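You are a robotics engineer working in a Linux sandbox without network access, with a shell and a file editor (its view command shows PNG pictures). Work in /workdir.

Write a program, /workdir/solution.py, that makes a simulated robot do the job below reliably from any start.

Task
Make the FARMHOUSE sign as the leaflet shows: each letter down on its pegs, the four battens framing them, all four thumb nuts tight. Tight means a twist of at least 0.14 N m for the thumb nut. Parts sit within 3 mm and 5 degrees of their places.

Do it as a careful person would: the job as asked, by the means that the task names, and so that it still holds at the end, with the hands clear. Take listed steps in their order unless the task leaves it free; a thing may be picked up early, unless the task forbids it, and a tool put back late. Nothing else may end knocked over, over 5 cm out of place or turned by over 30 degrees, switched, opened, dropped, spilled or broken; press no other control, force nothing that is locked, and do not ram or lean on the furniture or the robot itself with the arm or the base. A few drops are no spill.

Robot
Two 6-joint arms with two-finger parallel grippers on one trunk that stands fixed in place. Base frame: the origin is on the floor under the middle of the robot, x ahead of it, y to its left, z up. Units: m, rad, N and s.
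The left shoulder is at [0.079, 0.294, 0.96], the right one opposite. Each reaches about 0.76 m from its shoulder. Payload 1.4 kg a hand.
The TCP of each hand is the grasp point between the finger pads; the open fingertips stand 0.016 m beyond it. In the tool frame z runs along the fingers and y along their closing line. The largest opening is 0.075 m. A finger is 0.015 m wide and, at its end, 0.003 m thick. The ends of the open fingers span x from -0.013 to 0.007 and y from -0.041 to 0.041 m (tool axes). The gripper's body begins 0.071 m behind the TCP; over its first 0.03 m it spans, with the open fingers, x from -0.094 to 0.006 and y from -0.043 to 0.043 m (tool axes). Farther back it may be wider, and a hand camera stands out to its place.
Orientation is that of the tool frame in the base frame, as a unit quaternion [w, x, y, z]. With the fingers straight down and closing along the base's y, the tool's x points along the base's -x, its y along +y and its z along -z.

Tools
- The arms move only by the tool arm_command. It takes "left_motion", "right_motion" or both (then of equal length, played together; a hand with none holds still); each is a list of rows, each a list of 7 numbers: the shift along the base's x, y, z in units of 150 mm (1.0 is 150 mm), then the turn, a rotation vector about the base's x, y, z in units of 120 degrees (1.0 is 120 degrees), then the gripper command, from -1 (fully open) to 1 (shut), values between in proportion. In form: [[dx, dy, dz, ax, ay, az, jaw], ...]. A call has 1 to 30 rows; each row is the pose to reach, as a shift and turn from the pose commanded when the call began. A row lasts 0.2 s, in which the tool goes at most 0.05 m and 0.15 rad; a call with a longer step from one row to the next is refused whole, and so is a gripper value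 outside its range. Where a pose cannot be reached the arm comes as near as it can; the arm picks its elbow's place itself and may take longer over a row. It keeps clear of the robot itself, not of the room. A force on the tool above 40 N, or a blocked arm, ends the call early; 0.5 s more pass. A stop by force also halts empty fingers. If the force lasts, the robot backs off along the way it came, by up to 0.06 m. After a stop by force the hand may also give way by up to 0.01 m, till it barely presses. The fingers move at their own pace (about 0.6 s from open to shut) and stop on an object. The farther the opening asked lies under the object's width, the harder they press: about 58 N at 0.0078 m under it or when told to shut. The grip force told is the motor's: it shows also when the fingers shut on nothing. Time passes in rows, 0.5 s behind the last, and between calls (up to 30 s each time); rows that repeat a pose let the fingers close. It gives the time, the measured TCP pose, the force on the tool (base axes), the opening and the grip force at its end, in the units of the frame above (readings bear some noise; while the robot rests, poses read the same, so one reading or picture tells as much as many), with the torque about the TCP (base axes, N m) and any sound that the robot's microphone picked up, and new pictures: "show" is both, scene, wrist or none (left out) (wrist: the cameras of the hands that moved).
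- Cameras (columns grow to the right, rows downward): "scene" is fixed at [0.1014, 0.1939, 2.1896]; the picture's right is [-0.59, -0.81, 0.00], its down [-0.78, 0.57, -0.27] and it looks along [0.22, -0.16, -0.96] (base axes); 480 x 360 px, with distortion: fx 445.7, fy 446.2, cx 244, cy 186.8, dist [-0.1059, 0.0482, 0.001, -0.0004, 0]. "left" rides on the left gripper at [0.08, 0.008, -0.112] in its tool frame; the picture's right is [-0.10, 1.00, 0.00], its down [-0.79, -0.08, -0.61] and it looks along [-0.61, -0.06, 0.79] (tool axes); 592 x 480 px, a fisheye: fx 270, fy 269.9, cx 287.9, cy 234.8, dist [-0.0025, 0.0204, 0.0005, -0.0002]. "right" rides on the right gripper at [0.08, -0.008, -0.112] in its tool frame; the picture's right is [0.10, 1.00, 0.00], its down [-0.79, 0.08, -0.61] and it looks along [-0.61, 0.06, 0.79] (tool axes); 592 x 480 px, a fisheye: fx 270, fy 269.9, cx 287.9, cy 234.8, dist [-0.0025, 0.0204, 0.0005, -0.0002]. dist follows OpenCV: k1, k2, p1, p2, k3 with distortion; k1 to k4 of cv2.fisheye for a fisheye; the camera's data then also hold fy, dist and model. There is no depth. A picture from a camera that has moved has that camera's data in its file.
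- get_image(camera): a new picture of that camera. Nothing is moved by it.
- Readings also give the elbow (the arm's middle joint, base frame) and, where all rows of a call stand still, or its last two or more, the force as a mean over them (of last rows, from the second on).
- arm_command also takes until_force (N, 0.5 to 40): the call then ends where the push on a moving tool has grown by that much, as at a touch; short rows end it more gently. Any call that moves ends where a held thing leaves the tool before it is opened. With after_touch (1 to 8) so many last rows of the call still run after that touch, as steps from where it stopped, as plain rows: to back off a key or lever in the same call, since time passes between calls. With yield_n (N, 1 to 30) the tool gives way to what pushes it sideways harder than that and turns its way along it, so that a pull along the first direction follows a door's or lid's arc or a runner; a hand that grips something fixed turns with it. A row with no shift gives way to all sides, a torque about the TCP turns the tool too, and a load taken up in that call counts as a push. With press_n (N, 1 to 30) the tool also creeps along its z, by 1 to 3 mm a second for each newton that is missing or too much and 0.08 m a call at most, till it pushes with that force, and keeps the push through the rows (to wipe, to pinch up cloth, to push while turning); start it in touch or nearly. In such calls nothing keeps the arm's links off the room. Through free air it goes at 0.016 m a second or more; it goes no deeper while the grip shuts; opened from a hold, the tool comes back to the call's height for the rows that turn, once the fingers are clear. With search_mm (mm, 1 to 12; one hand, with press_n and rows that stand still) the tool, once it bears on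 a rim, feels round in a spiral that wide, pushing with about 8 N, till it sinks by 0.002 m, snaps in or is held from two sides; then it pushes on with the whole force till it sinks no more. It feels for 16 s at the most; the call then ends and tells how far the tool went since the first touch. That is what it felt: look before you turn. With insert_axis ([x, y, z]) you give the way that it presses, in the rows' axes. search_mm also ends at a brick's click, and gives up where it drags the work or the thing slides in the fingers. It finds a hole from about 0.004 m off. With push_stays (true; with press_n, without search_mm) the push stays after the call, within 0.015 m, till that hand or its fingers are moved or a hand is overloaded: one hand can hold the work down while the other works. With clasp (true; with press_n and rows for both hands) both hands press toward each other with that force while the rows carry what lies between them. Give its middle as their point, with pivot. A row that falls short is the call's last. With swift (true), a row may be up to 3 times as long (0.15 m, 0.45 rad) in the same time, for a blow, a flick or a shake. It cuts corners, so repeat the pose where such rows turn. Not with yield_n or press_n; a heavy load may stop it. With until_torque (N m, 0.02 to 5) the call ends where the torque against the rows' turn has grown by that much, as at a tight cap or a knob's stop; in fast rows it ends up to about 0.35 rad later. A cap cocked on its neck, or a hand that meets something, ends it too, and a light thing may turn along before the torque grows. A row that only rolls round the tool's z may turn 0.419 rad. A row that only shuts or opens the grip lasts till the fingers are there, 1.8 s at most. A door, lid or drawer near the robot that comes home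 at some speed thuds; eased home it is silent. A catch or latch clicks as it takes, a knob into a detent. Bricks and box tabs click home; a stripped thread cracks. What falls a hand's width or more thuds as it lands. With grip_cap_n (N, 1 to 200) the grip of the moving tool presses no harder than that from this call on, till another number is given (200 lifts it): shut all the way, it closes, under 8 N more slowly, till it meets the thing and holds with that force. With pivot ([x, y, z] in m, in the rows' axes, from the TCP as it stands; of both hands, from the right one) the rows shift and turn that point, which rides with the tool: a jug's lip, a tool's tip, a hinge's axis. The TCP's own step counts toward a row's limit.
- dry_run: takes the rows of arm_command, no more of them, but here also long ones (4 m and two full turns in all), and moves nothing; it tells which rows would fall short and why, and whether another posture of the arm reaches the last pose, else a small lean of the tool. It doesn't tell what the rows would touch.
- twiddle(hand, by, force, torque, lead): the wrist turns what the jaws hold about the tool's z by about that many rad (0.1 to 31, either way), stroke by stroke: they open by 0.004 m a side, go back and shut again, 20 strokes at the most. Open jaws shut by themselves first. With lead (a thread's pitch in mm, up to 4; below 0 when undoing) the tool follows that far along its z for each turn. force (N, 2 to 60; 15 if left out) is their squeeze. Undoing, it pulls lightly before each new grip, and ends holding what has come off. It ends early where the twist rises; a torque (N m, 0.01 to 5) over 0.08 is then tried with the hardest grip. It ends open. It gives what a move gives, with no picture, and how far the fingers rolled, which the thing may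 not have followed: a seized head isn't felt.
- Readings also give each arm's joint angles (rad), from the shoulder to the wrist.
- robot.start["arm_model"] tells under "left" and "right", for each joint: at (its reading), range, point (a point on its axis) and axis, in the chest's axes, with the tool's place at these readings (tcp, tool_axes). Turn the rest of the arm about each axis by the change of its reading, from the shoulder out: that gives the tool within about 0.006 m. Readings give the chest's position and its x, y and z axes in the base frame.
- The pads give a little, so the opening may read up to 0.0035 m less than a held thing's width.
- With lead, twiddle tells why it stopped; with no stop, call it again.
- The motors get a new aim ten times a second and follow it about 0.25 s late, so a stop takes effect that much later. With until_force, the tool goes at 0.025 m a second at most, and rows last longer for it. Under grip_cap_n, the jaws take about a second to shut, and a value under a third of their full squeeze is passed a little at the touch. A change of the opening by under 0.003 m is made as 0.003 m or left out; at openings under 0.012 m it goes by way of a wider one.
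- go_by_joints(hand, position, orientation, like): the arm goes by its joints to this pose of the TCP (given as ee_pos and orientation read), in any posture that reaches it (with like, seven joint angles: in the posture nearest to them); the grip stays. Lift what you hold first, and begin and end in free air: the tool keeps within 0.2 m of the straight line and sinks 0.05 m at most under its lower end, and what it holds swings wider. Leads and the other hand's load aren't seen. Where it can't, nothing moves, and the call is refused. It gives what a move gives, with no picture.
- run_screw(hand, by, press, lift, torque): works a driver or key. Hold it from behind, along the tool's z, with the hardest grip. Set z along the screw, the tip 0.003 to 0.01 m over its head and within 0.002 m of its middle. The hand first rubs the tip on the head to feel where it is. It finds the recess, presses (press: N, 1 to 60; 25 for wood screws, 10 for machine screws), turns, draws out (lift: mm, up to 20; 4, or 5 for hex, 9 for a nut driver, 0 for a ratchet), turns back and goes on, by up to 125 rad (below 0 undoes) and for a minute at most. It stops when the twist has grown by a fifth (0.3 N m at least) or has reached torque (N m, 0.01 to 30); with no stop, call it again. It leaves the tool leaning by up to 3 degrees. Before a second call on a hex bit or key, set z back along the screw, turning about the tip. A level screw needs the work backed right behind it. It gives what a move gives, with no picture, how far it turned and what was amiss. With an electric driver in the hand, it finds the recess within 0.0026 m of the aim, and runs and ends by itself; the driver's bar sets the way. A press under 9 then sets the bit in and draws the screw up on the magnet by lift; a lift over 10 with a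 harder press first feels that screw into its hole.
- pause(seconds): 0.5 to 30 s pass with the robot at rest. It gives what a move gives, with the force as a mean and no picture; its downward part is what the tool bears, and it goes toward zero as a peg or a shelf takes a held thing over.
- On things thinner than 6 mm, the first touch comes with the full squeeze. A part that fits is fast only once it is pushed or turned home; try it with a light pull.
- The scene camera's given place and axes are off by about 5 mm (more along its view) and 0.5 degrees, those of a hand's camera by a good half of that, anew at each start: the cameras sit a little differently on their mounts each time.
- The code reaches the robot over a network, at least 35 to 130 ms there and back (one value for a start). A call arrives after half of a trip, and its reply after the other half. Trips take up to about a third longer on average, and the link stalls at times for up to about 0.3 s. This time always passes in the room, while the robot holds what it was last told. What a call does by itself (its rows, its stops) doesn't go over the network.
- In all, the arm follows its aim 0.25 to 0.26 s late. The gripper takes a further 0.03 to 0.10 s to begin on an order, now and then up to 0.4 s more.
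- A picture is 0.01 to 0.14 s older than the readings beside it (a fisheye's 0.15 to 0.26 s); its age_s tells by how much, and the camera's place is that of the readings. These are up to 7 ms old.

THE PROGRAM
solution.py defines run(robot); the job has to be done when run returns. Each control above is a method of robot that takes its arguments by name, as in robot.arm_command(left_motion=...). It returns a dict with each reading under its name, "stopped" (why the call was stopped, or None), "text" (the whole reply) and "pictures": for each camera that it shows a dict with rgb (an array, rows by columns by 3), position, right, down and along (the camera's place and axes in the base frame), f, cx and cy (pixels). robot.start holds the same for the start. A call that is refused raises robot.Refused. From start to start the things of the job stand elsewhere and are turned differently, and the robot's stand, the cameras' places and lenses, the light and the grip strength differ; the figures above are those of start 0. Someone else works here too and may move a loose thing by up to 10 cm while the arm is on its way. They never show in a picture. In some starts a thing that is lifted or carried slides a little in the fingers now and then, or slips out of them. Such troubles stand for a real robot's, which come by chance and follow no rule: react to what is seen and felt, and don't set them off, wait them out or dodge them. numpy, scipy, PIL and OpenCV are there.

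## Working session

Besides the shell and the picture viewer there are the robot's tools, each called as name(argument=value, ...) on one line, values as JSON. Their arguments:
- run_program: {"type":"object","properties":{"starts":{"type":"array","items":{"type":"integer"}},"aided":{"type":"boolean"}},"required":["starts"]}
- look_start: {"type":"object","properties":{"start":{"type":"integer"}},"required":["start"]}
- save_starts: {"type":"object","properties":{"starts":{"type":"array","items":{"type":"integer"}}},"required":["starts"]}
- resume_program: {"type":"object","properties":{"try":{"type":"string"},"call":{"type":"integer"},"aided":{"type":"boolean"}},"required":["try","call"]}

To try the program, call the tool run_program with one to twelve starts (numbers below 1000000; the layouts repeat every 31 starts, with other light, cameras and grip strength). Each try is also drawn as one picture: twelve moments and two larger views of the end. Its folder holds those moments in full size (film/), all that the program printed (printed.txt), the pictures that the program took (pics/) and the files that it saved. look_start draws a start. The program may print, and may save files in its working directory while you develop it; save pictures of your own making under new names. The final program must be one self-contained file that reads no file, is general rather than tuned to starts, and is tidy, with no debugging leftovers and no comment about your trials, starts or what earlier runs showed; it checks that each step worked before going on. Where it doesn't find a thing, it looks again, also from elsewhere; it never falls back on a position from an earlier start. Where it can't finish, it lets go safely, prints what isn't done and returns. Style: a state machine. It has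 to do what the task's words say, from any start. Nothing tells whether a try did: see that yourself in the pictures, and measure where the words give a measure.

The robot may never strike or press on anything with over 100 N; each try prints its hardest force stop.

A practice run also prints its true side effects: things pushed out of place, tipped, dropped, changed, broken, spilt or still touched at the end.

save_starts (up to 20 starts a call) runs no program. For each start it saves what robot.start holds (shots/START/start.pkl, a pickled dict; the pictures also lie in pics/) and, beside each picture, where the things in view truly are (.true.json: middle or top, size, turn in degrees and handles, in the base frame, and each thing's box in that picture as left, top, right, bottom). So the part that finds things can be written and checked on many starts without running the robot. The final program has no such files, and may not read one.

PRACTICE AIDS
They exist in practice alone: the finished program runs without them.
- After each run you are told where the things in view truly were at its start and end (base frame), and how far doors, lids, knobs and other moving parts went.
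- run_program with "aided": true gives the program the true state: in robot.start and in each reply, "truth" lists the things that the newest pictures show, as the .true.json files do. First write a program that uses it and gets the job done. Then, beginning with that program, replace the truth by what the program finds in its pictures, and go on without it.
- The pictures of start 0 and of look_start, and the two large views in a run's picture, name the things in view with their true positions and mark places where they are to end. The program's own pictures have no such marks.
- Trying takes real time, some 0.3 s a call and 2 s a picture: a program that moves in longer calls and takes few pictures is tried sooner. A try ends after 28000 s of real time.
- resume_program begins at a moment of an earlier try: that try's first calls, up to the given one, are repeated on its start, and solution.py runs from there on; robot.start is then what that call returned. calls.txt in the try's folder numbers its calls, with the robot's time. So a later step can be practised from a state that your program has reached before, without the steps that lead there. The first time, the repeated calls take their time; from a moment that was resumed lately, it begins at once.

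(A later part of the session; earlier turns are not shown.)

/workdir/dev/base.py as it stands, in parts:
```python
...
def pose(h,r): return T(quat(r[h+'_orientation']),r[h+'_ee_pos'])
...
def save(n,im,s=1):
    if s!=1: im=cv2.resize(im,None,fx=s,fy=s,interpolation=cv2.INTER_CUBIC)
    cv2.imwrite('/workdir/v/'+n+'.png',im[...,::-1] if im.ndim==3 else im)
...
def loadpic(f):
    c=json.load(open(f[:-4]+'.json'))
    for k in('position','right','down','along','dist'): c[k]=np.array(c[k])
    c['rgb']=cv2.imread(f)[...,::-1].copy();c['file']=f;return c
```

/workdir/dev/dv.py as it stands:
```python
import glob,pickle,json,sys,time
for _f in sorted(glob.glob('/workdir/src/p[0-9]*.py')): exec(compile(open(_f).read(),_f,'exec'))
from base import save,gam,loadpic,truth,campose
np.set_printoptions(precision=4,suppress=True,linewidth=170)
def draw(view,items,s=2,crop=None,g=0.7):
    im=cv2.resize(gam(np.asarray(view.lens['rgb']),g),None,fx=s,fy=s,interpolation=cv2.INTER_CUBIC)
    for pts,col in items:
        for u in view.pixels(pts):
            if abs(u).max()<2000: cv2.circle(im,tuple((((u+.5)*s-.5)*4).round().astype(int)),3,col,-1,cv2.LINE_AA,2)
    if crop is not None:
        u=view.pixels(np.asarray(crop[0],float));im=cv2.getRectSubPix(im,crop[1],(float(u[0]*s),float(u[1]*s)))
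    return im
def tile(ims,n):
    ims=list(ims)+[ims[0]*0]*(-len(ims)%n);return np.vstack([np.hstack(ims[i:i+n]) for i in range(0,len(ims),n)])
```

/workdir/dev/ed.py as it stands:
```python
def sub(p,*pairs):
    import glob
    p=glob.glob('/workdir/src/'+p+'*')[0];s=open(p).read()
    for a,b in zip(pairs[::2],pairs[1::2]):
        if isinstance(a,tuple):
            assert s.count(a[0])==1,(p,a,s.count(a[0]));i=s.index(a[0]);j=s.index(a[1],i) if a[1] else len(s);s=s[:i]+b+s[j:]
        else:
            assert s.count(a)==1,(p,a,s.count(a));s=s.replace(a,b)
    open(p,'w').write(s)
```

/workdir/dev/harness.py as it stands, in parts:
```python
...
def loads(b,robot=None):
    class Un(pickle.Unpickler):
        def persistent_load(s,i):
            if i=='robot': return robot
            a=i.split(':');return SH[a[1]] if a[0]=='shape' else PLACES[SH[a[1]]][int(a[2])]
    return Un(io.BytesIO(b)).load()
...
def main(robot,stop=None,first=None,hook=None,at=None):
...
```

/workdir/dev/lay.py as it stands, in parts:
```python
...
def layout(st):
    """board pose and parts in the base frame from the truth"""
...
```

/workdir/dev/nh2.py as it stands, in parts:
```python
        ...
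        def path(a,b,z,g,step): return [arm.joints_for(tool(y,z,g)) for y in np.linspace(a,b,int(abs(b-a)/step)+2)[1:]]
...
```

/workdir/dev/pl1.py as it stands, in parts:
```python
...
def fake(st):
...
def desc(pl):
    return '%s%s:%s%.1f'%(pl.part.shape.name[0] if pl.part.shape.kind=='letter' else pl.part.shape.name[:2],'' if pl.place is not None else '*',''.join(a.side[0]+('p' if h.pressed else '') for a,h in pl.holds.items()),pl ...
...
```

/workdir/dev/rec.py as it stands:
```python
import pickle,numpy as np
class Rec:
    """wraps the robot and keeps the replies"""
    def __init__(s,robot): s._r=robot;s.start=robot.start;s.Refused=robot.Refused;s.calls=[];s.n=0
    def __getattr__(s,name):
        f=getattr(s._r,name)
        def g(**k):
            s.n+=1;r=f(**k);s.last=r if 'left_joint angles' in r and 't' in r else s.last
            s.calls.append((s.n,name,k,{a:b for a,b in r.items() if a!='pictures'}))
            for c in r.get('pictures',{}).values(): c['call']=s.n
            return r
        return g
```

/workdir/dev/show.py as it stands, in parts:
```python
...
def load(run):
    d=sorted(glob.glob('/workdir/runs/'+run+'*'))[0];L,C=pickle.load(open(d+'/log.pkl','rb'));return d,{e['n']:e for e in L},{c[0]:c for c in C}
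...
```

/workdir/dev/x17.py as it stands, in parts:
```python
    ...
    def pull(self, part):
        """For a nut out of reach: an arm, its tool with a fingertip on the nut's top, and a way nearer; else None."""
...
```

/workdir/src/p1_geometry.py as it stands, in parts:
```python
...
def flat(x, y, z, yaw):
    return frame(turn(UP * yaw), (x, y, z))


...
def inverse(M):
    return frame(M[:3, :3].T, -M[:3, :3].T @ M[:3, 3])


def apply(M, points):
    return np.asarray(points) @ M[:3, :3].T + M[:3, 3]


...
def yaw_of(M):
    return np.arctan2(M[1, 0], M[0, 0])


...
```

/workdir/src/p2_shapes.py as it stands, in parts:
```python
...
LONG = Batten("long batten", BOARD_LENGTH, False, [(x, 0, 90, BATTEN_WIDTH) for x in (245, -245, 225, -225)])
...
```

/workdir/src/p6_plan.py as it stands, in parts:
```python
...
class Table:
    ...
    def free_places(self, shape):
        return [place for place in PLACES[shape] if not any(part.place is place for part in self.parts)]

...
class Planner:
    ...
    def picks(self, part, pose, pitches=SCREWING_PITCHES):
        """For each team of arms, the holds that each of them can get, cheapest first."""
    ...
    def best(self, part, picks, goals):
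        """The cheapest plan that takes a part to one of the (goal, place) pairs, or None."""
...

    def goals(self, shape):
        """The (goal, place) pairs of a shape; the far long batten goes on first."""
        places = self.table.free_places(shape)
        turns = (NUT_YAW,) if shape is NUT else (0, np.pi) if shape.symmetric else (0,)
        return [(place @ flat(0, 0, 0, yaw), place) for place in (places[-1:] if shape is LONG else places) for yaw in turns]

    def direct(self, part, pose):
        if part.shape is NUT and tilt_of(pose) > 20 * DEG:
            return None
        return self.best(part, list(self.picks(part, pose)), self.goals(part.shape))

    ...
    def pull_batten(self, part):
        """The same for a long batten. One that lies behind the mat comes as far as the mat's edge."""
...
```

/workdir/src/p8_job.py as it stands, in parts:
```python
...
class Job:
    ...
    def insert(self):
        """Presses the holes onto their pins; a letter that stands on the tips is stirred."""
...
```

```bash
cd /workdir/dev; cat > pl5.py <<'E'
from pl1 import *
for st in map(int,sys.argv[1:]):
    tb,arms,P=fake(st)
    for p in tb.parts:
        if p.shape.kind in('letter','short batten'): p.place=tb.free_places(p.shape)[0];p.pose=p.place
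    ls=sorted([p for p in tb.parts if p.shape is LONG and p.pose is not None],key=lambda p:p.pose[1,3])
    for p in ls:
        t=time.time();pl=P.direct(p,p.pose);pull=P.pull_batten(p)
        print(st,np.round(p.pose[:3,3],3),round(yaw_of(p.pose)/DEG,1),pl and desc(pl),pull and {a.side:(np.round(t_[:3,3],3),np.round(w,3),round(np.arccos(-t_[2,2])/DEG)) for a,(t_,w) in pull.items()},'%.1fs'%(time.time()-t))
        p.place=tb.free_places(LONG)[-1];p.pose=p.place
E
python3 pl5.py 3 9 13 5 23 12 16 8 20 1 27 17
```

```text
3 [-0.068  0.159 -0.001] -1.1 lo:lprp2.3 {'left': (array([-0.287,  0.177,  0.023]), array([ 0.   , -0.064,  0.   ]), 24), 'right': (array([0.153, 0.169, 0.023]), array([ 0.   , -0.055,  0.   ]), 24)} 0.8s
3 [ 0.091  0.216 -0.009] 177.9 lo:lprp4.1 {'left': (array([-0.128,  0.234,  0.012]), array([ 0.   , -0.048,  0.   ]), 42), 'right': (array([0.311, 0.219, 0.013]), array([ 0.   , -0.032,  0.   ]), 36)} 0.6s
9 [ 0.009  0.167 -0.001] 0.1 lo:lprp4.5 None 0.2s
9 [ 0.092  0.211 -0.009] -0.9 lo:lprp6.2 {'left': (array([-0.128,  0.222,  0.01 ]), array([ 0.   , -0.038,  0.   ]), 51), 'right': (array([0.313, 0.216, 0.012]), array([ 0.   , -0.031,  0.   ]), 42)} 0.5s
13 [ 0.011  0.168 -0.001] 1.9 lo:lprp3.0 {'left': (array([-0.208,  0.172,  0.021]), array([ 0.   , -0.061,  0.   ]), 33), 'right': (array([0.229, 0.188, 0.023]), array([ 0.   , -0.075,  0.   ]), 24)} 0.7s
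13 [-0.035  0.212 -0.009] 0.9 lo:lprp4.0 {'left': (array([-0.254,  0.218,  0.012]), array([ 0.   , -0.033,  0.   ]), 42), 'right': (array([0.186, 0.227, 0.013]), array([ 0.  , -0.04,  0.  ]), 33)} 0.6s
5 [-0.02   0.111 -0.001] 1.3 lo:lprp4.1 None 0.4s
5 [-0.002  0.161 -0.001] 1.3 lo:lprp3.4 {'left': (array([-0.223,  0.167,  0.021]), array([ 0.   , -0.056,  0.   ]), 33), 'right': (array([0.219, 0.178, 0.021]), array([ 0.   , -0.066,  0.   ]), 33)} 0.6s
23 [-0.02   0.101 -0.001] 3.1 None None 0.4s
23 [-0.08   0.118 -0.001] -176.9 lo:lprp3.0 {'left': (array([-0.3  ,  0.119,  0.023]), array([ 0.   , -0.006,  0.   ]), 24), 'right': (array([0.139, 0.142, 0.022]), array([ 0.  , -0.03,  0.  ]), 30)} 0.8s
12 [-0.017  0.108 -0.001] -1.8 lo:lr1.2 None 0.5s
12 [ 0.005  0.157 -0.001] -1.8 lo:lprp2.4 {'left': (array([-0.214,  0.177,  0.023]), array([ 0.   , -0.064,  0.   ]), 24), 'right': (array([0.225, 0.164, 0.023]), array([ 0.  , -0.05,  0.  ]), 24)} 0.8s
16 [-0.021  0.09  -0.001] 1.2 lo:lr3.5 None 0.4s
16 [-0.002  0.14  -0.001] 1.2 lo:lprp2.4 {'left': (array([-0.222,  0.149,  0.023]), array([ 0.   , -0.035,  0.   ]), 24), 'right': (array([0.218, 0.158, 0.023]), array([ 0.   , -0.044,  0.   ]), 24)} 0.9s
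8 [-0.021  0.103 -0.001] 0.3 lo:lr1.6 None 0.4s
8 [-0.002  0.154 -0.001] 0.3 lo:lprp2.7 {'left': (array([-0.22 ,  0.164,  0.022]), array([ 0.   , -0.052,  0.   ]), 30), 'right': (array([0.22 , 0.168, 0.023]), array([ 0.   , -0.055,  0.   ]), 24)} 0.8s
20 [-0.024  0.113 -0.001] 0.5 lo:lr1.2 None 0.4s
20 [-0.005  0.163 -0.001] 0.5 lo:lprp2.4 {'left': (array([-0.224,  0.175,  0.023]), array([ 0.   , -0.062,  0.   ]), 24), 'right': (array([0.216, 0.179, 0.023]), array([ 0.   , -0.065,  0.   ]), 24)} 0.7s
1 [-0.009  0.109 -0.001] 1.2 lo:lr1.4 None 0.4s
1 [ 0.01   0.16  -0.001] 1.2 lo:lprp2.7 {'left': (array([-0.209,  0.167,  0.022]), array([ 0.   , -0.055,  0.   ]), 30), 'right': (array([0.231, 0.178, 0.023]), array([ 0.   , -0.064,  0.   ]), 24)} 0.7s
27 [-0.019  0.106 -0.001] 1.1 lo:lr1.3 None 0.5s
27 [-0.     0.156 -0.001] 1.1 lo:lprp2.4 {'left': (array([-0.22 ,  0.166,  0.023]), array([ 0.   , -0.052,  0.   ]), 24), 'right': (array([0.22 , 0.174, 0.023]), array([ 0.   , -0.061,  0.   ]), 24)} 0.7s
17 [-0.019  0.103 -0.001] 3.7 lo:lr2.3 None 0.5s
17 [-0.002  0.154 -0.001] 3.7 lo:lprp2.3 {'left': (array([-0.223,  0.153,  0.023]), array([ 0.  , -0.04,  0.  ]), 24), 'right': (array([0.219, 0.182, 0.023]), array([ 0.   , -0.068,  0.   ]), 24)} 0.8s
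```

```bash
cd /workdir/dev; cat lay.py; grep -h "approach" ../runs/030_start85/trace.txt | grep batten | head; python3 - <<'E'
from pl1 import *
B,T=layout(23)
for t in T:
    if 'batten' in t['name']: print(t['name'],apply(inverse(B),t['centre']),t['yaw'],t['tilt'])
E
```

```text
from dv import *
SP=pickle.load(open('/workdir/dev/startposes.pkl','rb'))
def layout(st):
    """board pose and parts in the base frame from the truth"""
    Bs=[]
    for h in SIDES:
        c=loadpic(f'/workdir/shots/{st}/pics/000_{h}.png');tool,g=SP[st,h]
        Bs.append(campose(c)@inverse(tool@nominal_mount(h)))
    T=truth(st);L=[t for t in T if t['name']=='long batten']
    x=np.mean([B[0,3] for B in Bs]);y=np.mean([B[1,3] for B in Bs]);yaw=np.mean([yaw_of(B) for B in Bs])
    return flat(x,y,0.748,yaw),T
if __name__=='__main__':
    ims=[]
    for st in range(31):
        B,T=layout(st);s=520
        im=np.full((360,640,3),255,np.uint8)
        def px(P): P=np.asarray(P);return np.int32(np.c_[320-P[:,1]*s-20,360-(P[:,0]-0.13)*s])
        def poly(P,c,th=1): cv2.polylines(im,[px(P)],True,c,th)
        poly(apply(B@MAT_PLACE,at_height(MAT.outline,0)),(0,160,0));poly(apply(B,at_height(BOARD.outline,0)),(90,60,20))
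        for t in T:
            M=flat(*t['centre'],t['yaw']*DEG);n=t['name']
            if 'letter' in n: sh=LETTERS[n[4].upper()];c=(0,0,200)
            elif 'short' in n: sh=SHORT;c=(220,100,0)
            elif 'long' in n: sh=LONG;c=(220,100,0)
            elif 'nut' in n: sh=NUT;c=(0,0,0)
            else: continue
            poly(apply(M,at_height(sh.outline,0)),c if t['tilt']<3 else (255,0,255),1 if t['tilt']<3 else 2)
        for sd in SIDES:
            o=SHOULDER[sd]+[0.06,0,0];a=np.linspace(-np.pi/2,np.pi/2,60)
            cv2.polylines(im,[px(o+0.49*np.c_[np.cos(a),np.sin(a),0*a])],False,(170,170,170),1)
        cv2.putText(im,str(st),(5,20),0,0.7,(0,0,0),2);ims.append(im)
    save('lay0',tile(ims[:12],3));save('lay1',tile(ims[12:24],3));save('lay2',tile(ims[24:],3))
approach 354 t521 rt948 short batten  cost0.1 at(-348,1,-1) yaw90 tilt0 left w20 o36 p10 l0
approach 387 t558 rt1031 short batten  cost2.8 at(449,102,-2) yaw148 tilt5 right w20 o36 p14 l-16
approach 430 t617 rt1160 long batten  cost5.4 at(-11,104,-1) yaw1 tilt0 left w20 o36 p0 l30 right w20 o36 p-0 l-30
approach 456 t648 rt1245 long batten  cost5.8 at(-10,102,-1) yaw1 tilt0 left w20 o36 p9 l30 right w20 o36 p-0 l-30
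approach 551 t746 rt1688 long batten  cost4.3 at(-61,120,-1) yaw2 tilt0 left w20 o36 p10 l18 right w20 o36 p28 l-18
PRINT approach: the long batten does not show where it should be
approach 571 t776 rt1728 long batten  cost5.8 at(-68,140,-1) yaw1 tilt0 left w20 o36 p9 l24 right w20 o36 p27 l-24
approach 698 t920 rt2188 long batten  cost6.4 at(-69,144,-1) yaw1 tilt0 left w20 o36 p9 l24 right w20 o36 p36 l-24
short batten [-0.3544 -0.0133 -0.001 ] 0.0 0
long batten [-0.08    0.1179 -0.001 ] 91.0 0
short batten [ 0.4373  0.119  -0.003 ] -122.0 6
long batten [-0.0204  0.1011 -0.001 ] -89.0 0
```

```bash
cd /workdir/dev; ls ../shots/23/pics; python3 - <<'E'
from pl1 import *
import json
for f in sorted(glob.glob('/workdir/shots/23/pics/*.true.json')):
    T=json.load(open(f))
    T=T if isinstance(T,list) else T.get('things',T)
    for t in T:
        if 'long' in t['name']: print(f[-22:],t)
ims=[cv2.resize(loadpic(f'/workdir/shots/23/pics/000_{h}.png')['rgb'],(740,600),interpolation=cv2.INTER_CUBIC) for h in('left','right')]
save('o',np.hstack(ims))
E
grep -n "long batten" ../runs/030_start85/printed.txt | head
```

```text
000_left.json
000_left.png
000_left.true.json
000_right.json
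000_right.png
000_right.true.json
000_scene.json
000_scene.png
000_scene.true.json
ics/000_left.true.json {'name': 'long batten', 'centre': [0.638, 0.086, 0.747], 'size': [0.6, 0.02, 0.018], 'yaw': 91.0, 'tilt': 0, 'foot_top_z': [0.738, 0.756], 'box': [136, 290, 363, 307]}
ics/000_left.true.json {'name': 'long batten', 'centre': [0.619, 0.027, 0.747], 'size': [0.6, 0.02, 0.018], 'yaw': -89.0, 'tilt': 0, 'foot_top_z': [0.738, 0.756], 'box': [114, 276, 363, 306]}
cs/000_right.true.json {'name': 'long batten', 'centre': [0.638, 0.086, 0.747], 'size': [0.6, 0.02, 0.018], 'yaw': 91.0, 'tilt': 0, 'foot_top_z': [0.738, 0.756], 'box': [209, 302, 352, 322]}
cs/000_right.true.json {'name': 'long batten', 'centre': [0.619, 0.027, 0.747], 'size': [0.6, 0.02, 0.018], 'yaw': -89.0, 'tilt': 0, 'foot_top_z': [0.738, 0.756], 'box': [209, 289, 353, 317]}
cs/000_scene.true.json {'name': 'long batten', 'centre': [0.638, 0.086, 0.747], 'size': [0.6, 0.02, 0.018], 'yaw': 91.0, 'tilt': 0, 'foot_top_z': [0.738, 0.756], 'box': [133, 134, 305, 170]}
cs/000_scene.true.json {'name': 'long batten', 'centre': [0.619, 0.027, 0.747], 'size': [0.6, 0.02, 0.018], 'yaw': -89.0, 'tilt': 0, 'foot_top_z': [0.738, 0.756], 'box': [150, 136, 323, 173]}
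```

View /workdir/dev/v/o.png

```text
The path /workdir/dev/v/o.png does not exist. Please provide a valid path.
```

```bash
cd /workdir/dev; cat base.py | head -20; ls -t /workdir/v | head -3
```

```text
import numpy as np, cv2, pickle, json, glob, os, time
from scipy.spatial.transform import Rotation as Rot
np.set_printoptions(precision=4,suppress=True,linewidth=170)
def quat(q): return Rot.from_quat([q[1],q[2],q[3],q[0]]).as_matrix()
def rot(v): return cv2.Rodrigues(np.asarray(v,float))[0]
def logr(R): return Rot.from_matrix(R).as_rotvec()
def T(R=None,p=None):
    M=np.eye(4)
    if R is not None: M[:3,:3]=R
    if p is not None: M[:3,3]=p
    return M
def inv(M): return T(M[:3,:3].T,-M[:3,:3].T@M[:3,3])
def app(M,P): return np.asarray(P)@M[:3,:3].T+M[:3,3]
DOWN=np.diag([-1.,1,-1])
D=np.radians
def ori(yaw=0,pitch=0,roll=0): return rot([0,0,D(yaw)])@rot([0,-D(pitch),0])@rot([D(roll),0,0])@DOWN
AX=np.array([[0,0,1.],[0,1,0],[0,1,0],[0,1,0],[1,0,0],[0,0,1]])
PT=np.array([[0.06,0,0],[0.08,0,0],[0.08,0,0.264],[0.325,0,0.324],[0.325,0,0.25],[0.325,0,0.25]])
TCP0=T(DOWN,[0.281,0,0.0837])
def base(h): return np.array([0,0.3 if h=='left' else -0.3,0.96])
o.png
o1.png
o0.png
```

View /workdir/v/o.png

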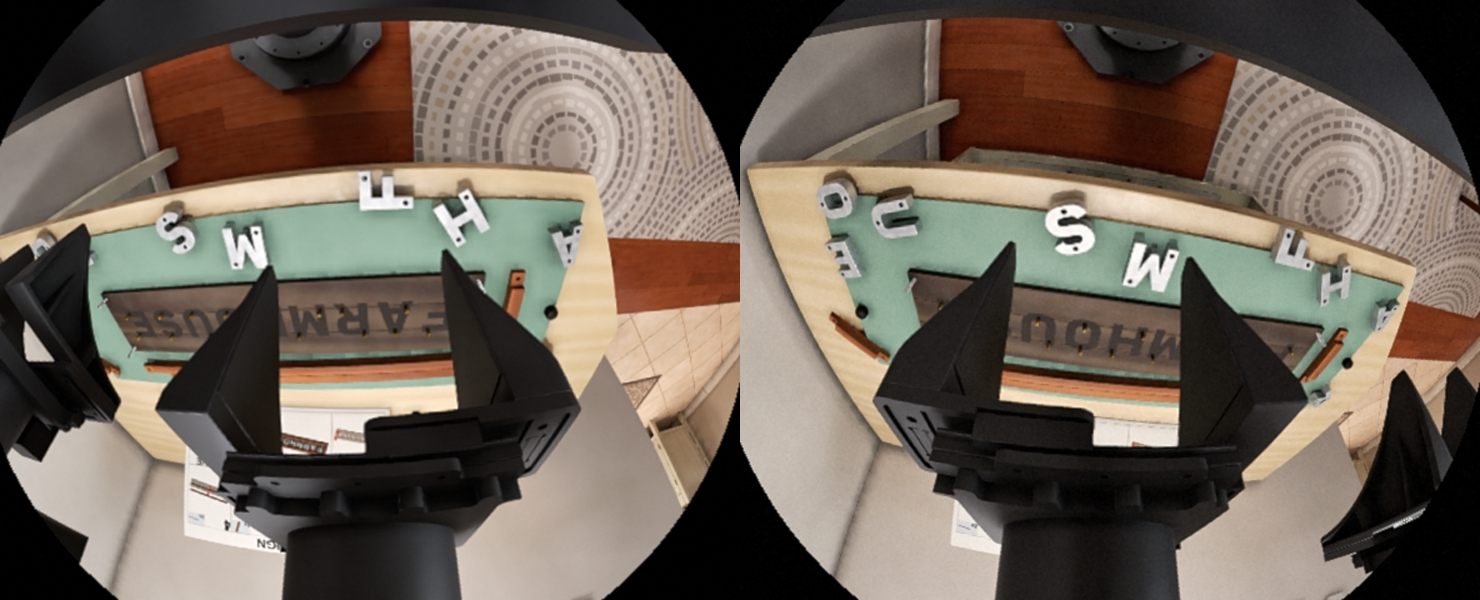

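```bash
cd /workdir/dev; python3 - <<'E'
from show import *
L,C=pickle.load(open('/workdir/runs/030_start85/log.pkl','rb'))
last=None
for e in L:
    s=[(np.round(p[:3,3]*1e3).astype(int).tolist(),round(yaw_of(p)/DEG,1)) for n,p in e['solids'] if 'long' in n]
    if s!=last: print(e['n'],e['state'],s)
    last=s
E
sed -n 1,140p ../src/p4_find.py
```

```text
3 wake []
49 survey [([-69, 117, 2], np.float64(1.7))]
58 approach [([-66, 122, -1], np.float64(1.7))]
357 approach [([-61, 120, -1], np.float64(1.7))]
433 approach [([-61, 120, -1], np.float64(1.7)), ([-11, 104, -1], np.float64(1.3))]
436 approach [([-61, 120, -1], np.float64(1.7)), ([-9, 104, -2], np.float64(1.0))]
459 approach [([-61, 120, -1], np.float64(1.7)), ([-10, 102, -1], np.float64(1.3))]
462 approach [([-61, 120, -1], np.float64(1.7)), ([-9, 109, -5], np.float64(0.6))]
470 carry [([-61, 120, -1], np.float64(1.7)), ([-11, 107, 27], np.float64(1.6))]
471 carry [([-61, 120, -1], np.float64(1.7)), ([-9, 106, 27], np.float64(1.2))]
474 align [([-61, 120, -1], np.float64(1.7)), ([0, -57, 54], np.float64(-0.1))]
475 align [([-61, 120, -1], np.float64(1.7)), ([1, -58, 53], np.float64(-0.1))]
477 align [([-61, 120, -1], np.float64(1.7)), ([0, -58, 31], np.float64(-0.1))]
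478 align [([-61, 120, -1], np.float64(1.7)), ([-1, -56, 31], np.float64(-0.4))]
480 align [([-61, 120, -1], np.float64(1.7)), ([-1, -57, 33], np.float64(-0.0))]
481 align [([-61, 120, -1], np.float64(1.7)), ([0, -56, 31], np.float64(-0.5))]
483 align [([-61, 120, -1], np.float64(1.7)), ([-1, -57, 33], np.float64(-0.0))]
484 align [([-61, 120, -1], np.float64(1.7)), ([0, -56, 32], np.float64(-0.5))]
489 align [([-61, 120, -1], np.float64(1.7)), ([-1, -57, 17], np.float64(-0.1))]
490 align [([-61, 120, -1], np.float64(1.7)), ([0, -58, 32], np.float64(-0.4))]
492 align [([-61, 120, -1], np.float64(1.7)), ([-1, -57, 23], np.float64(-0.1))]
493 align [([-61, 120, -1], np.float64(1.7)), ([0, -57, 20], np.float64(-0.4))]
495 align [([-61, 120, -1], np.float64(1.7)), ([-2, -57, 22], np.float64(-0.0))]
496 align [([-61, 120, -1], np.float64(1.7)), ([0, -56, 19], np.float64(-0.5))]
498 align [([-61, 120, -1], np.float64(1.7)), ([-1, -56, 21], np.float64(0.1))]
499 align [([-61, 120, -1], np.float64(1.7)), ([0, -56, 19], np.float64(-0.4))]
504 align [([-61, 120, -1], np.float64(1.7)), ([0, -57, 21], np.float64(0.1))]
505 align [([-61, 120, -1], np.float64(1.7)), ([0, -57, 28], np.float64(-0.5))]
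507 align [([-61, 120, -1], np.float64(1.7)), ([-1, -57, 22], np.float64(-0.0))]
508 align [([-61, 120, -1], np.float64(1.7)), ([0, -55, 20], np.float64(-0.3))]
510 align [([-61, 120, -1], np.float64(1.7)), ([-1, -56, 20], np.float64(0.2))]
511 align [([-61, 120, -1], np.float64(1.7)), ([0, -57, 20], np.float64(-0.2))]
513 align [([-61, 120, -1], np.float64(1.7)), ([0, -57, 21], np.float64(-0.1))]
514 align [([-61, 120, -1], np.float64(1.7)), ([0, -57, 20], np.float64(-0.2))]
519 align [([-61, 120, -1], np.float64(1.7)), ([-1, -58, 20], np.float64(-0.2))]
520 align [([-61, 120, -1], np.float64(1.7)), ([-1, -57, 27], np.float64(-0.6))]
522 align [([-61, 120, -1], np.float64(1.7)), ([-1, -57, 22], np.float64(0.0))]
523 align [([-61, 120, -1], np.float64(1.7)), ([0, -56, 20], np.float64(-0.5))]
525 align [([-61, 120, -1], np.float64(1.7)), ([-1, -56, 22], np.float64(0.2))]
526 align [([-61, 120, -1], np.float64(1.7)), ([-1, -57, 20], np.float64(-0.3))]
528 align [([-61, 120, -1], np.float64(1.7)), ([-1, -57, 21], np.float64(0.2))]
529 align [([-61, 120, -1], np.float64(1.7)), ([0, -56, 19], np.float64(-0.2))]
531 align [([-61, 120, -1], np.float64(1.7)), ([0, -56, 21], np.float64(0.1))]
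532 align [([-61, 120, -1], np.float64(1.7)), ([0, -57, 20], np.float64(-0.2))]
534 align [([-61, 120, -1], np.float64(1.7)), ([-1, -56, 21], np.float64(0.2))]
535 align [([-61, 120, -1], np.float64(1.7)), ([0, -57, 20], np.float64(-0.3))]
542 check [([-61, 120, -1], np.float64(1.7)), ([0, -57, 9], np.float64(0.0))]
559 seek [([0, -57, 9], np.float64(0.0))]
575 approach [([-68, 140, -1], np.float64(1.1)), ([0, -57, 9], np.float64(0.0))]
578 approach [([-69, 141, -3], np.float64(0.7)), ([0, -57, 9], np.float64(0.0))]
584 carry [([-70, 136, 25], np.float64(0.8)), ([0, -57, 9], np.float64(0.0))]
585 carry [([-72, 133, 30], np.float64(1.2)), ([0, -57, 9], np.float64(0.0))]
588 align [([0, 55, 52], np.float64(-0.1)), ([0, -57, 9], np.float64(0.0))]
589 align [([2, 55, 51], np.float64(-0.1)), ([0, -57, 9], np.float64(0.0))]
591 align [([0, 54, 29], np.float64(-0.3)), ([0, -57, 9], np.float64(0.0))]
592 align [([1, 54, 28], np.float64(-0.0)), ([0, -57, 9], np.float64(0.0))]
594 align [([0, 54, 30], np.float64(-0.3)), ([0, -57, 9], np.float64(0.0))]
595 align [([1, 55, 31], np.float64(-0.2)), ([0, -57, 9], np.float64(0.0))]
597 align [([0, 53, 29], np.float64(-0.3)), ([0, -57, 9], np.float64(0.0))]
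598 align [([1, 55, 29], np.float64(-0.3)), ([0, -57, 9], np.float64(0.0))]
600 align [([0, 53, 29], np.float64(-0.3)), ([0, -57, 9], np.float64(0.0))]
601 align [([0, 56, 30], np.float64(-0.4)), ([0, -57, 9], np.float64(0.0))]
603 align [([-1, 53, 28], np.float64(-0.3)), ([0, -57, 9], np.float64(0.0))]
604 align [([-1, 55, 29], np.float64(-0.3)), ([0, -57, 9], np.float64(0.0))]
606 align [([-1, 54, 29], np.float64(-0.2)), ([0, -57, 9], np.float64(0.0))]
607 align [([0, 55, 28], np.float64(-0.0)), ([0, -57, 9], np.float64(0.0))]
612 align [([0, 54, 35], np.float64(-0.4)), ([0, -57, 9], np.float64(0.0))]
613 align [([0, 56, 35], np.float64(0.0)), ([0, -57, 9], np.float64(0.0))]
615 align [([-1, 55, 31], np.float64(-0.3)), ([0, -57, 9], np.float64(0.0))]
616 align [([0, 56, 32], np.float64(-0.2)), ([0, -57, 9], np.float64(0.0))]
618 align [([-1, 54, 30], np.float64(-0.2)), ([0, -57, 9], np.float64(0.0))]
619 align [([0, 57, 30], np.float64(-0.2)), ([0, -57, 9], np.float64(0.0))]
621 align [([-1, 55, 28], np.float64(-0.1)), ([0, -57, 9], np.float64(0.0))]
622 align [([-1, 56, 29], np.float64(0.0)), ([0, -57, 9], np.float64(0.0))]
624 align [([-2, 55, 28], np.float64(-0.2)), ([0, -57, 9], np.float64(0.0))]
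625 align [([-1, 56, 30], np.float64(0.0)), ([0, -57, 9], np.float64(0.0))]
627 align [([-2, 55, 28], np.float64(-0.3)), ([0, -57, 9], np.float64(0.0))]
628 align [([-2, 56, 30], np.float64(-0.1)), ([0, -57, 9], np.float64(0.0))]
630 align [([-1, 55, 29], np.float64(-0.2)), ([0, -57, 9], np.float64(0.0))]
631 align [([-1, 56, 30], np.float64(-0.1)), ([0, -57, 9], np.float64(0.0))]
636 align [([0, 54, 32], np.float64(-0.3)), ([0, -57, 9], np.float64(0.0))]
637 align [([1, 55, 33], np.float64(-0.4)), ([0, -57, 9], np.float64(0.0))]
639 align [([-1, 52, 29], np.float64(-0.6)), ([0, -57, 9], np.float64(0.0))]
640 align [([0, 53, 29], np.float64(-0.4)), ([0, -57, 9], np.float64(0.0))]
642 align [([-1, 52, 29], np.float64(-0.6)), ([0, -57, 9], np.float64(0.0))]
643 align [([1, 53, 28], np.float64(-0.4)), ([0, -57, 9], np.float64(0.0))]
645 align [([2, 49, 29], np.float64(-0.9)), ([0, -57, 9], np.float64(0.0))]
646 align [([2, 50, 30], np.float64(-0.6)), ([0, -57, 9], np.float64(0.0))]
648 align [([2, 47, 29], np.float64(-1.2)), ([0, -57, 9], np.float64(0.0))]
649 align [([2, 45, 30], np.float64(-0.9)), ([0, -57, 9], np.float64(0.0))]
651 align [([-1, 44, 30], np.float64(-1.0)), ([0, -57, 9], np.float64(0.0))]
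652 align [([0, 44, 30], np.float64(-0.6)), ([0, -57, 9], np.float64(0.0))]
654 align [([-1, 38, 30], np.float64(-1.2)), ([0, -57, 9], np.float64(0.0))]
655 align [([0, 39, 30], np.float64(-0.8)), ([0, -57, 9], np.float64(0.0))]
660 align [([1, 42, 26], np.float64(-0.9)), ([0, -57, 9], np.float64(0.0))]
661 align [([1, 44, 29], np.float64(-0.5)), ([0, -57, 9], np.float64(0.0))]
663 align [([2, 46, 27], np.float64(0.1)), ([0, -57, 9], np.float64(0.0))]
664 align [([2, 47, 27], np.float64(0.2)), ([0, -57, 9], np.float64(0.0))]
666 align [([2, 46, 27], np.float64(0.1)), ([0, -57, 9], np.float64(0.0))]
667 align [([2, 46, 26], np.float64(0.3)), ([0, -57, 9], np.float64(0.0))]
669 align [([1, 46, 26], np.float64(0.2)), ([0, -57, 9], np.float64(0.0))]
670 align [([3, 47, 27], np.float64(-0.0)), ([0, -57, 9], np.float64(0.0))]
672 align [([2, 45, 25], np.float64(0.0)), ([0, -57, 9], np.float64(0.0))]
673 align [([2, 45, 26], np.float64(0.4)), ([0, -57, 9], np.float64(0.0))]
686 seek [([0, -57, 9], np.float64(0.0))]
702 approach [([-69, 144, -1], np.float64(0.5)), ([0, -57, 9], np.float64(0.0))]
705 approach [([-70, 143, -1], np.float64(0.6)), ([0, -57, 9], np.float64(0.0))]
711 carry [([-70, 143, 32], np.float64(0.7)), ([0, -57, 9], np.float64(0.0))]
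712 carry [([-69, 146, 28], np.float64(0.2)), ([0, -57, 9], np.float64(0.0))]
715 align [([-1, 55, 54], np.float64(-0.3)), ([0, -57, 9], np.float64(0.0))]
716 align [([0, 55, 51], np.float64(0.1)), ([0, -57, 9], np.float64(0.0))]
718 align [([1, 54, 29], np.float64(-0.4)), ([0, -57, 9], np.float64(0.0))]
719 align [([1, 56, 29], np.float64(-0.3)), ([0, -57, 9], np.float64(0.0))]
721 align [([-1, 55, 31], np.float64(-0.4)), ([0, -57, 9], np.float64(0.0))]
722 align [([1, 56, 28], np.float64(-0.1)), ([0, -57, 9], np.float64(0.0))]
724 align [([-1, 55, 31], np.float64(-0.4)), ([0, -57, 9], np.float64(0.0))]
725 align [([0, 56, 30], np.float64(-0.1)), ([0, -57, 9], np.float64(0.0))]
727 align [([-1, 55, 29], np.float64(-0.2)), ([0, -57, 9], np.float64(0.0))]
728 align [([1, 56, 29], np.float64(-0.1)), ([0, -57, 9], np.float64(0.0))]
730 align [([-1, 56, 30], np.float64(-0.2)), ([0, -57, 9], np.float64(0.0))]
731 align [([1, 56, 29], np.float64(-0.0)), ([0, -57, 9], np.float64(0.0))]
733 align [([0, 56, 31], np.float64(-0.3)), ([0, -57, 9], np.float64(0.0))]
734 align [([1, 56, 29], np.float64(0.0)), ([0, -57, 9], np.float64(0.0))]
740 check [([0, 57, 9], np.float64(0.0)), ([0, -57, 9], np.float64(0.0))]
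# ---------------------------------------------------------------- finding the parts

CELL = 2 * MM
LYING = np.array([8 * MM, 8 * MM, 8 * MM, 0.25, 0.25, 0.25])
LYING_LONG = np.array([8 * MM, 8 * MM, 3 * MM, 0.1, 0.008, 0.05])
TEMPLATES = {}


def ramp(value, low, high):
    return np.clip((value - low) / (high - low), 0, 1)


def level_grid(view, z, around, reach):
    """The picture from above on a grid of CELL, with its axes and where it is in sight."""
    steps = np.arange(-round(reach / CELL) * 2, round(reach / CELL) * 2) * CELL / 2
    rgb, seen = view.from_above(around[0] + steps, around[1] + steps, z)
    size = (len(steps) // 2,) * 2
    seen = cv2.resize(seen.astype(np.float32), size, interpolation=cv2.INTER_AREA) > 0.9
    steps = steps[::2] + CELL / 4
    return np.maximum(cv2.resize(rgb, size, interpolation=cv2.INTER_AREA), 0), seen, around[0] + steps, around[1] + steps


def templates(shape):
    """The inward directions along a shape's top outline, at every turn."""
    if shape.name not in TEMPLATES:
        edges = np.vstack([edges_along(at_height(loop, 0), TIN, 1.0, 0.0) for loop in shape.loops])
        half = int(shape.radius / CELL) + 2
        TEMPLATES[shape.name] = []
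        for yaw in np.arange(0, 180 if shape.symmetric else 360, 10) * DEG:
            turned = moved(edges, flat(0, 0, 0, yaw))
            cells = np.rint(turned[:, :2] / CELL).astype(int) + half
            image = np.zeros((2 * half + 1, 2 * half + 1, 2), np.float32)
            np.add.at(image, (cells[:, 1], cells[:, 0]), np.c_[-turned[:, 4], turned[:, 3]] / len(edges))
            TEMPLATES[shape.name].append((yaw, image))
    return TEMPLATES[shape.name]


def peaks(score, count, apart, least):
    score = score.copy()
    for _ in range(count):
        _, best, _, (column, row) = cv2.minMaxLoc(score)
        if best < least:
            return
        yield row, column
        cv2.circle(score, (column, row), apart, 0, -1)


def fit_lying(view, shape, pose, solids=()):
    """Fits a part that lies about level at a pose, or leans over an edge there."""
    pixel = norm(view.eye - pose[:3, 3]) / view.lens["f"]
    wide = float(np.clip(4 * MM / pixel, 4, 9))
    reaches = (wide, wide * 0.7, 3, 2, 2)
    best = view.fit(shape.edges, pose, LYING_LONG if shape is LONG else LYING, reaches, solids)
    if 0.4 < best.share < 0.88 and shape is not LONG:
        for angle in np.arange(0, 360, 60) * DEG:
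            leaning = pose @ small([0, 0, 0, 0.3 * np.cos(angle), 0.3 * np.sin(angle), 0])
            fit = view.fit(shape.edges, pose, LYING, reaches, solids, start=leaning)
            if fit.count > best.count + 2:
                best = fit
    return best


def find_letters(view, names, mat, around, reach, tries=2):
    """Yields (name, fit) for what looks like one of these letters, lying face up."""
    top = mat + LETTER_HEIGHT * MM - 2 * MM
    rgb, seen, xs, ys = level_grid(view, top, around, reach)
    r, g, b = cv2.split(rgb + 10)
    tin = ramp(b / g, 0.88, 1.0) * ramp(r / g, 0.82, 0.94) * ramp(r / g, 1.45, 1.25) * ramp(b, 35, 70) * seen
    image = cv2.GaussianBlur(np.log(b) + 0.5 * tin.astype(np.float32), (0, 0), 0.8)
    slope = np.dstack([cv2.Sobel(image, -1, 1, 0), cv2.Sobel(image, -1, 0, 1)]) / 8
    slope *= cv2.erode(seen.astype(np.uint8), np.ones((3, 3)))[..., None] / (norm(slope, axis=2, keepdims=True) + 0.05)
    likely = cv2.blur(tin, (21, 21)) > 0.12
    if not likely.any():
        return
    left, upper, width, height = cv2.boundingRect(likely.astype(np.uint8))
    for name in names:
        shape = LETTERS[name]
        half = len(templates(shape)[0][1]) // 2
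        window = np.pad(slope, ((half, half), (half, half), (0, 0)))[upper:upper + height + 2 * half,
                                                                    left:left + width + 2 * half]
        scores = np.array([cv2.matchTemplate(window, image, cv2.TM_CCORR) for _, image in templates(shape)])
        scores *= likely[upper:upper + height, left:left + width]
        for row, column in peaks(scores.max(0), tries, 12, 0.28):
            yaw = templates(shape)[scores[:, row, column].argmax()][0]
            pose = flat(xs[left + column], ys[upper + row], top - shape.height / 2, yaw)
            fit = fit_lying(view, shape, pose)
            if fit.share > 0.6 and fit.count > 0.45 * shape.size:
                yield name, fit


def find_battens(view, shape, mat, around, reach, yaws):
    """Yields fits for what looks like a batten of this shape, turned by one of the yaws."""
    middle = mat + shape.height / 2
    rgb, seen, xs, ys = level_grid(view, middle, around, reach)
    r, g, _ = cv2.split(rgb + 5)
    orange = ((2 * ramp(r / g, 1.18, 1.34) - 1) * seen).astype(np.float32)
    if (orange > 0.5).sum() < 300:
        return
    length = round(2 * shape.outline[:, 0].max() / CELL)
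    margin = length // 2
    orange = np.pad(orange, margin)
    centre = (len(orange) - 1) / 2

    def total(image, along, across):
        return cv2.boxFilter(image, -1, (along, across), normalize=False, borderType=cv2.BORDER_CONSTANT)

    best, best_yaw = np.zeros_like(orange), np.zeros_like(orange)
    for yaw in yaws:
        spin = cv2.getRotationMatrix2D((centre, centre), yaw / DEG, 1)
        turned = cv2.warpAffine(orange, spin, orange.shape)
        caps = total(turned, length + 24, 7) - total(turned, length + 6, 7)
        sides = total(turned, length, 29) - total(turned, length, 23)
        score = (total(turned, length - 4, 7) - 2 * caps - 0.5 * sides) / 7
        score = cv2.warpAffine(score, spin, orange.shape, flags=cv2.WARP_INVERSE_MAP)
        best_yaw[score > best] = yaw
        best = np.maximum(best, score)
    for _ in range(3):
        _, score, _, (column, row) = cv2.minMaxLoc(best)
        if score < (100 if shape is SHORT else 170):
            return
        pose = flat(xs[0] + (column - margin) * CELL, ys[0] + (row - margin) * CELL, middle, best_yaw[row, column])
        span = 2 * margin * pose[:2, 0]
        cv2.line(best, np.int32([column, row] - span), np.int32([column, row] + span), 0, 25)
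        fit = max((fit_lying(view, shape, pose @ shift(slide * MM)) for slide in (0, -6, 6)), key=lambda f: f.count)
        if fit.share > 0.6 and holes_seen(view, shape, fit.pose):
            yield fit


def holes_seen(view, shape, pose):
    """How many of a batten's holes show as dark spots where they should."""
    seen = 0
    for x, y in shape.holes / MM:
        spots = at_height([(x, y)] + arc(x, y, 6.5, 0, 360, 8)[:-1], shape.lap_top)
        spots = apply(pose, spots * MM)
        if view.shows(spots).all():
            red = sample(view.rgb, view.pixels(spots)[:, None])[:, 0, 0]
            seen += red[0] < 0.8 * np.median(red[1:])
    return seen
```

```bash
cd /workdir/dev; cat > pl6.py <<'E'
from pl1 import *
tb,arms,P=fake(23)
for p in tb.parts:
    if p.shape.kind in('letter','short batten'): p.place=tb.free_places(p.shape)[0];p.pose=p.place
ls=[p for p in tb.parts if p.shape is LONG]
print(arms[0].calibration.state[:4])
import harness
job=harness.loads(pickle.load(open('/workdir/runs/030_start85/ck.pkl','rb'))[430][3]);print(job.cell.calibration.state[:4])
for nm,(tb,P) in dict(fake=(tb,P),real=(job.table,job.planner)).items():
  ls=sorted([p for p in tb.parts if p.shape is LONG],key=lambda p:p.pose[1,3])
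  for p in ls:
    print(nm,p.pose[:3,3],yaw_of(p.pose)/DEG)
    for o in P.picks(p,p.pose):
        h=list(o.values())[0][0][1];lean=np.arcsin((p.pose@h.coming)[2,1])/DEG
        r=[P.best(p,[o],[(pl@flat(0,0,0,y),pl) for y in(0,np.pi)]) for pl in PLACES[LONG]]
        print('  lean %.0f'%lean,[(len(v),round(v[0][0],1)) for v in o.values()],[x and round(x.cost,1) for x in r])
E
python3 pl6.py; grep -n "class Batten" -A32 ../src/p2_shapes.py; grep -n "^LONG\|^SHORT\|^BOARD" -A3 ../src/p2_shapes.py
```

```text
[ 0.5172  0.0104  0.748  -1.6078]
[ 0.5132  0.0174  0.7518 -1.5629]
fake [-0.0204  0.1011 -0.001 ] 3.119285088201177
  lean 24 [(5, np.float64(6.0)), (12, np.float64(2.6))] [np.float64(4.3), None]
  lean 30 [(9, np.float64(6.1)), (12, np.float64(3.2))] [np.float64(4.6), None]
  lean 36 [(2, np.float64(8.1)), (12, np.float64(3.9))] [np.float64(6.0), None]
fake [-0.08    0.1179 -0.001 ] -176.88071491179883
real [-0.0113  0.1037 -0.001 ] 1.3301402396253295
  lean 24 [(11, np.float64(3.8)), (12, np.float64(3.0))] [np.float64(3.4), np.float64(4.9)]
  lean 30 [(11, np.float64(4.2)), (12, np.float64(3.2))] [np.float64(3.7), np.float64(5.3)]
  lean 36 [(10, np.float64(5.2)), (12, np.float64(3.9))] [np.float64(4.6), np.float64(6.2)]
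real [-0.0612  0.1203 -0.001 ] 1.6720470516872212
193:class Batten(Shape):
194-    """A batten with a half lap and a hole at each end; the lap is its lower or its upper half."""
195-
196-    def __init__(self, name, length, lap_below, grips):
197-        end, half, top = length / 2, BATTEN_WIDTH / 2, BATTEN_HEIGHT / 2
198-        holes = [(-end + half, 0), (end - half, 0)]
199-        super().__init__(name, name, [box(length, BATTEN_WIDTH)], BATTEN_HEIGHT, holes, grips, symmetric=True)
200-        self.lap_top = 0.0 if lap_below else top
201-        up, step = (1 if lap_below else -1), end - BATTEN_WIDTH
202-        self.blocks = np.array([[(-step, -half, -top), (step, half, top)],
203-                                [(-end, -half, self.lap_top - top), (end, half, self.lap_top)]]) * MM
204-        profile = np.array([(-end, 0, -top), (end, 0, -top), (end, 0, 0), (step, 0, 0), (step, 0, top),
205-                            (-step, 0, top), (-step, 0, 0), (-end, 0, 0)])[::up] * [1, 1, up]
206-        across = np.array([0, 1.0, 0])
207-        normals = np.cross(across, unit(np.roll(profile, -1, 0) - profile))
208-        rows = []
209-        for a, b, normal, before in zip(profile, np.roll(profile, -1, 0), normals, np.roll(normals, 1, 0)):
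210-            for start, stop, left, right in ((a - half * across, b - half * across, -across, normal),
211-                                             (b + half * across, a + half * across, across, normal),
212-                                             (a + half * across, a - half * across, before, normal)):
213-                line = edges_along([start, stop], ORANGE, 2.0 if norm(stop - start) < 30 else 3.0, 1.5, closed=False)
214-                rows.append(np.c_[line, np.tile(np.r_[left, right], (len(line), 1))])
215-        self.corners = np.vstack(rows)
216-        self.bores = np.vstack([hole_edges(x, y, self.lap_top, DIM) for x, y in holes])
217-
218-    def crossed(self, points, ways):
219-        """Which rays from points on the surface pass through the batten."""
220-        low, high = self.blocks[:, None, 0] + 0.3 * MM, self.blocks[:, None, 1] - 0.3 * MM
221-        a, b = (low - points) / (ways + 1e-12), (high - points) / (ways + 1e-12)
222-        return (np.maximum(np.minimum(a, b).max(2), 0) < np.maximum(a, b).min(2)).any(0)
223-
224-    def edges(self, eye):
225-        """Outer edges where one face shows, and creases where a side shows below a top."""
94:BOARD_LENGTH, BOARD_WIDTH, BOARD_HEIGHT = 600.0, 134.0, 10.0
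95-STUD_X, STUD_Y = 290.0, 57.0
96-PEG_HEIGHT, PEG_RADIUS = 14.5 * MM, 2.4 * MM
97-STUD_HEIGHT, STUD_RADIUS = 28.0 * MM, 2.5 * MM
--
169:BOARD = Shape("board", "board", [box(BOARD_LENGTH, BOARD_WIDTH)], BOARD_HEIGHT, [], [])
170-PRINT = np.vstack([edges_along(at_height(np.array(loop) + letter_place(name)[:2, 3] / MM, 0), RED, 3.0, 1.5)
171-                   for name in WORD for loop in OUTLINES[name]])
172:BOARD_RIM = edges_along(at_height(BOARD.loops[0], 0), GREEN, 4.0, 3.0)
173-PEGS = np.vstack([apply(letter_place(name), at_height(LETTERS[name].holes, -LETTER_HEIGHT * MM / 2)) for name in WORD])
174-STUDS = np.array([[a * STUD_X, b * STUD_Y, 0] for a in (-1, 1) for b in (-1, 1)]) * MM
175-MAT = Shape("mat", "mat", [box(860, 340)], MAT_HEIGHT / MM, [], [])
--
241:SHORT = Batten("short batten", BOARD_WIDTH, True, [(0, 0, 90, BATTEN_WIDTH)])
242:LONG = Batten("long batten", BOARD_LENGTH, False, [(x, 0, 90, BATTEN_WIDTH) for x in (245, -245, 225, -225)])
243-
244-
245-class Nut(Shape):
```

```bash
cd /workdir/dev; cat > x25.py <<'E'
from ed import sub
sub('p6',('    def goals(self, shape):','    def direct('),'''    def goals(self, part):
        """The (goal, place) pairs of a part; the far long batten goes on first, unless that keeps failing."""
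        shape = part.shape
        places = self.table.free_places(shape)[-1 if shape is LONG and part.failures < 3 else 0:]
        turns = (NUT_YAW,) if shape is NUT else (0, np.pi) if shape.symmetric else (0,)
        return [(place @ flat(0, 0, 0, yaw), place) for place in places for yaw in turns]

''','self.goals(part.shape)','self.goals(part)')
E
python3 x25.py; python3 lint.py; grep -n "goals(" ../src/*.py
cat > ../solution.py <<'E'
import sys,time
sys.path.insert(0,'/workdir/dev')
import harness,bh1
T0=time.time()
def run(robot): harness.main(robot,stop=lambda j,n: n=='choose' and time.time()-T0>1500,hook=bh1.hook)
E
cp -r ../src ../old/src_031
```

```text
unused []
unknown attrs set()
long []
../src/p6_plan.py:348:    def goals(self, part):
../src/p6_plan.py:358:        return self.best(part, list(self.picks(part, pose)), self.goals(part))
```

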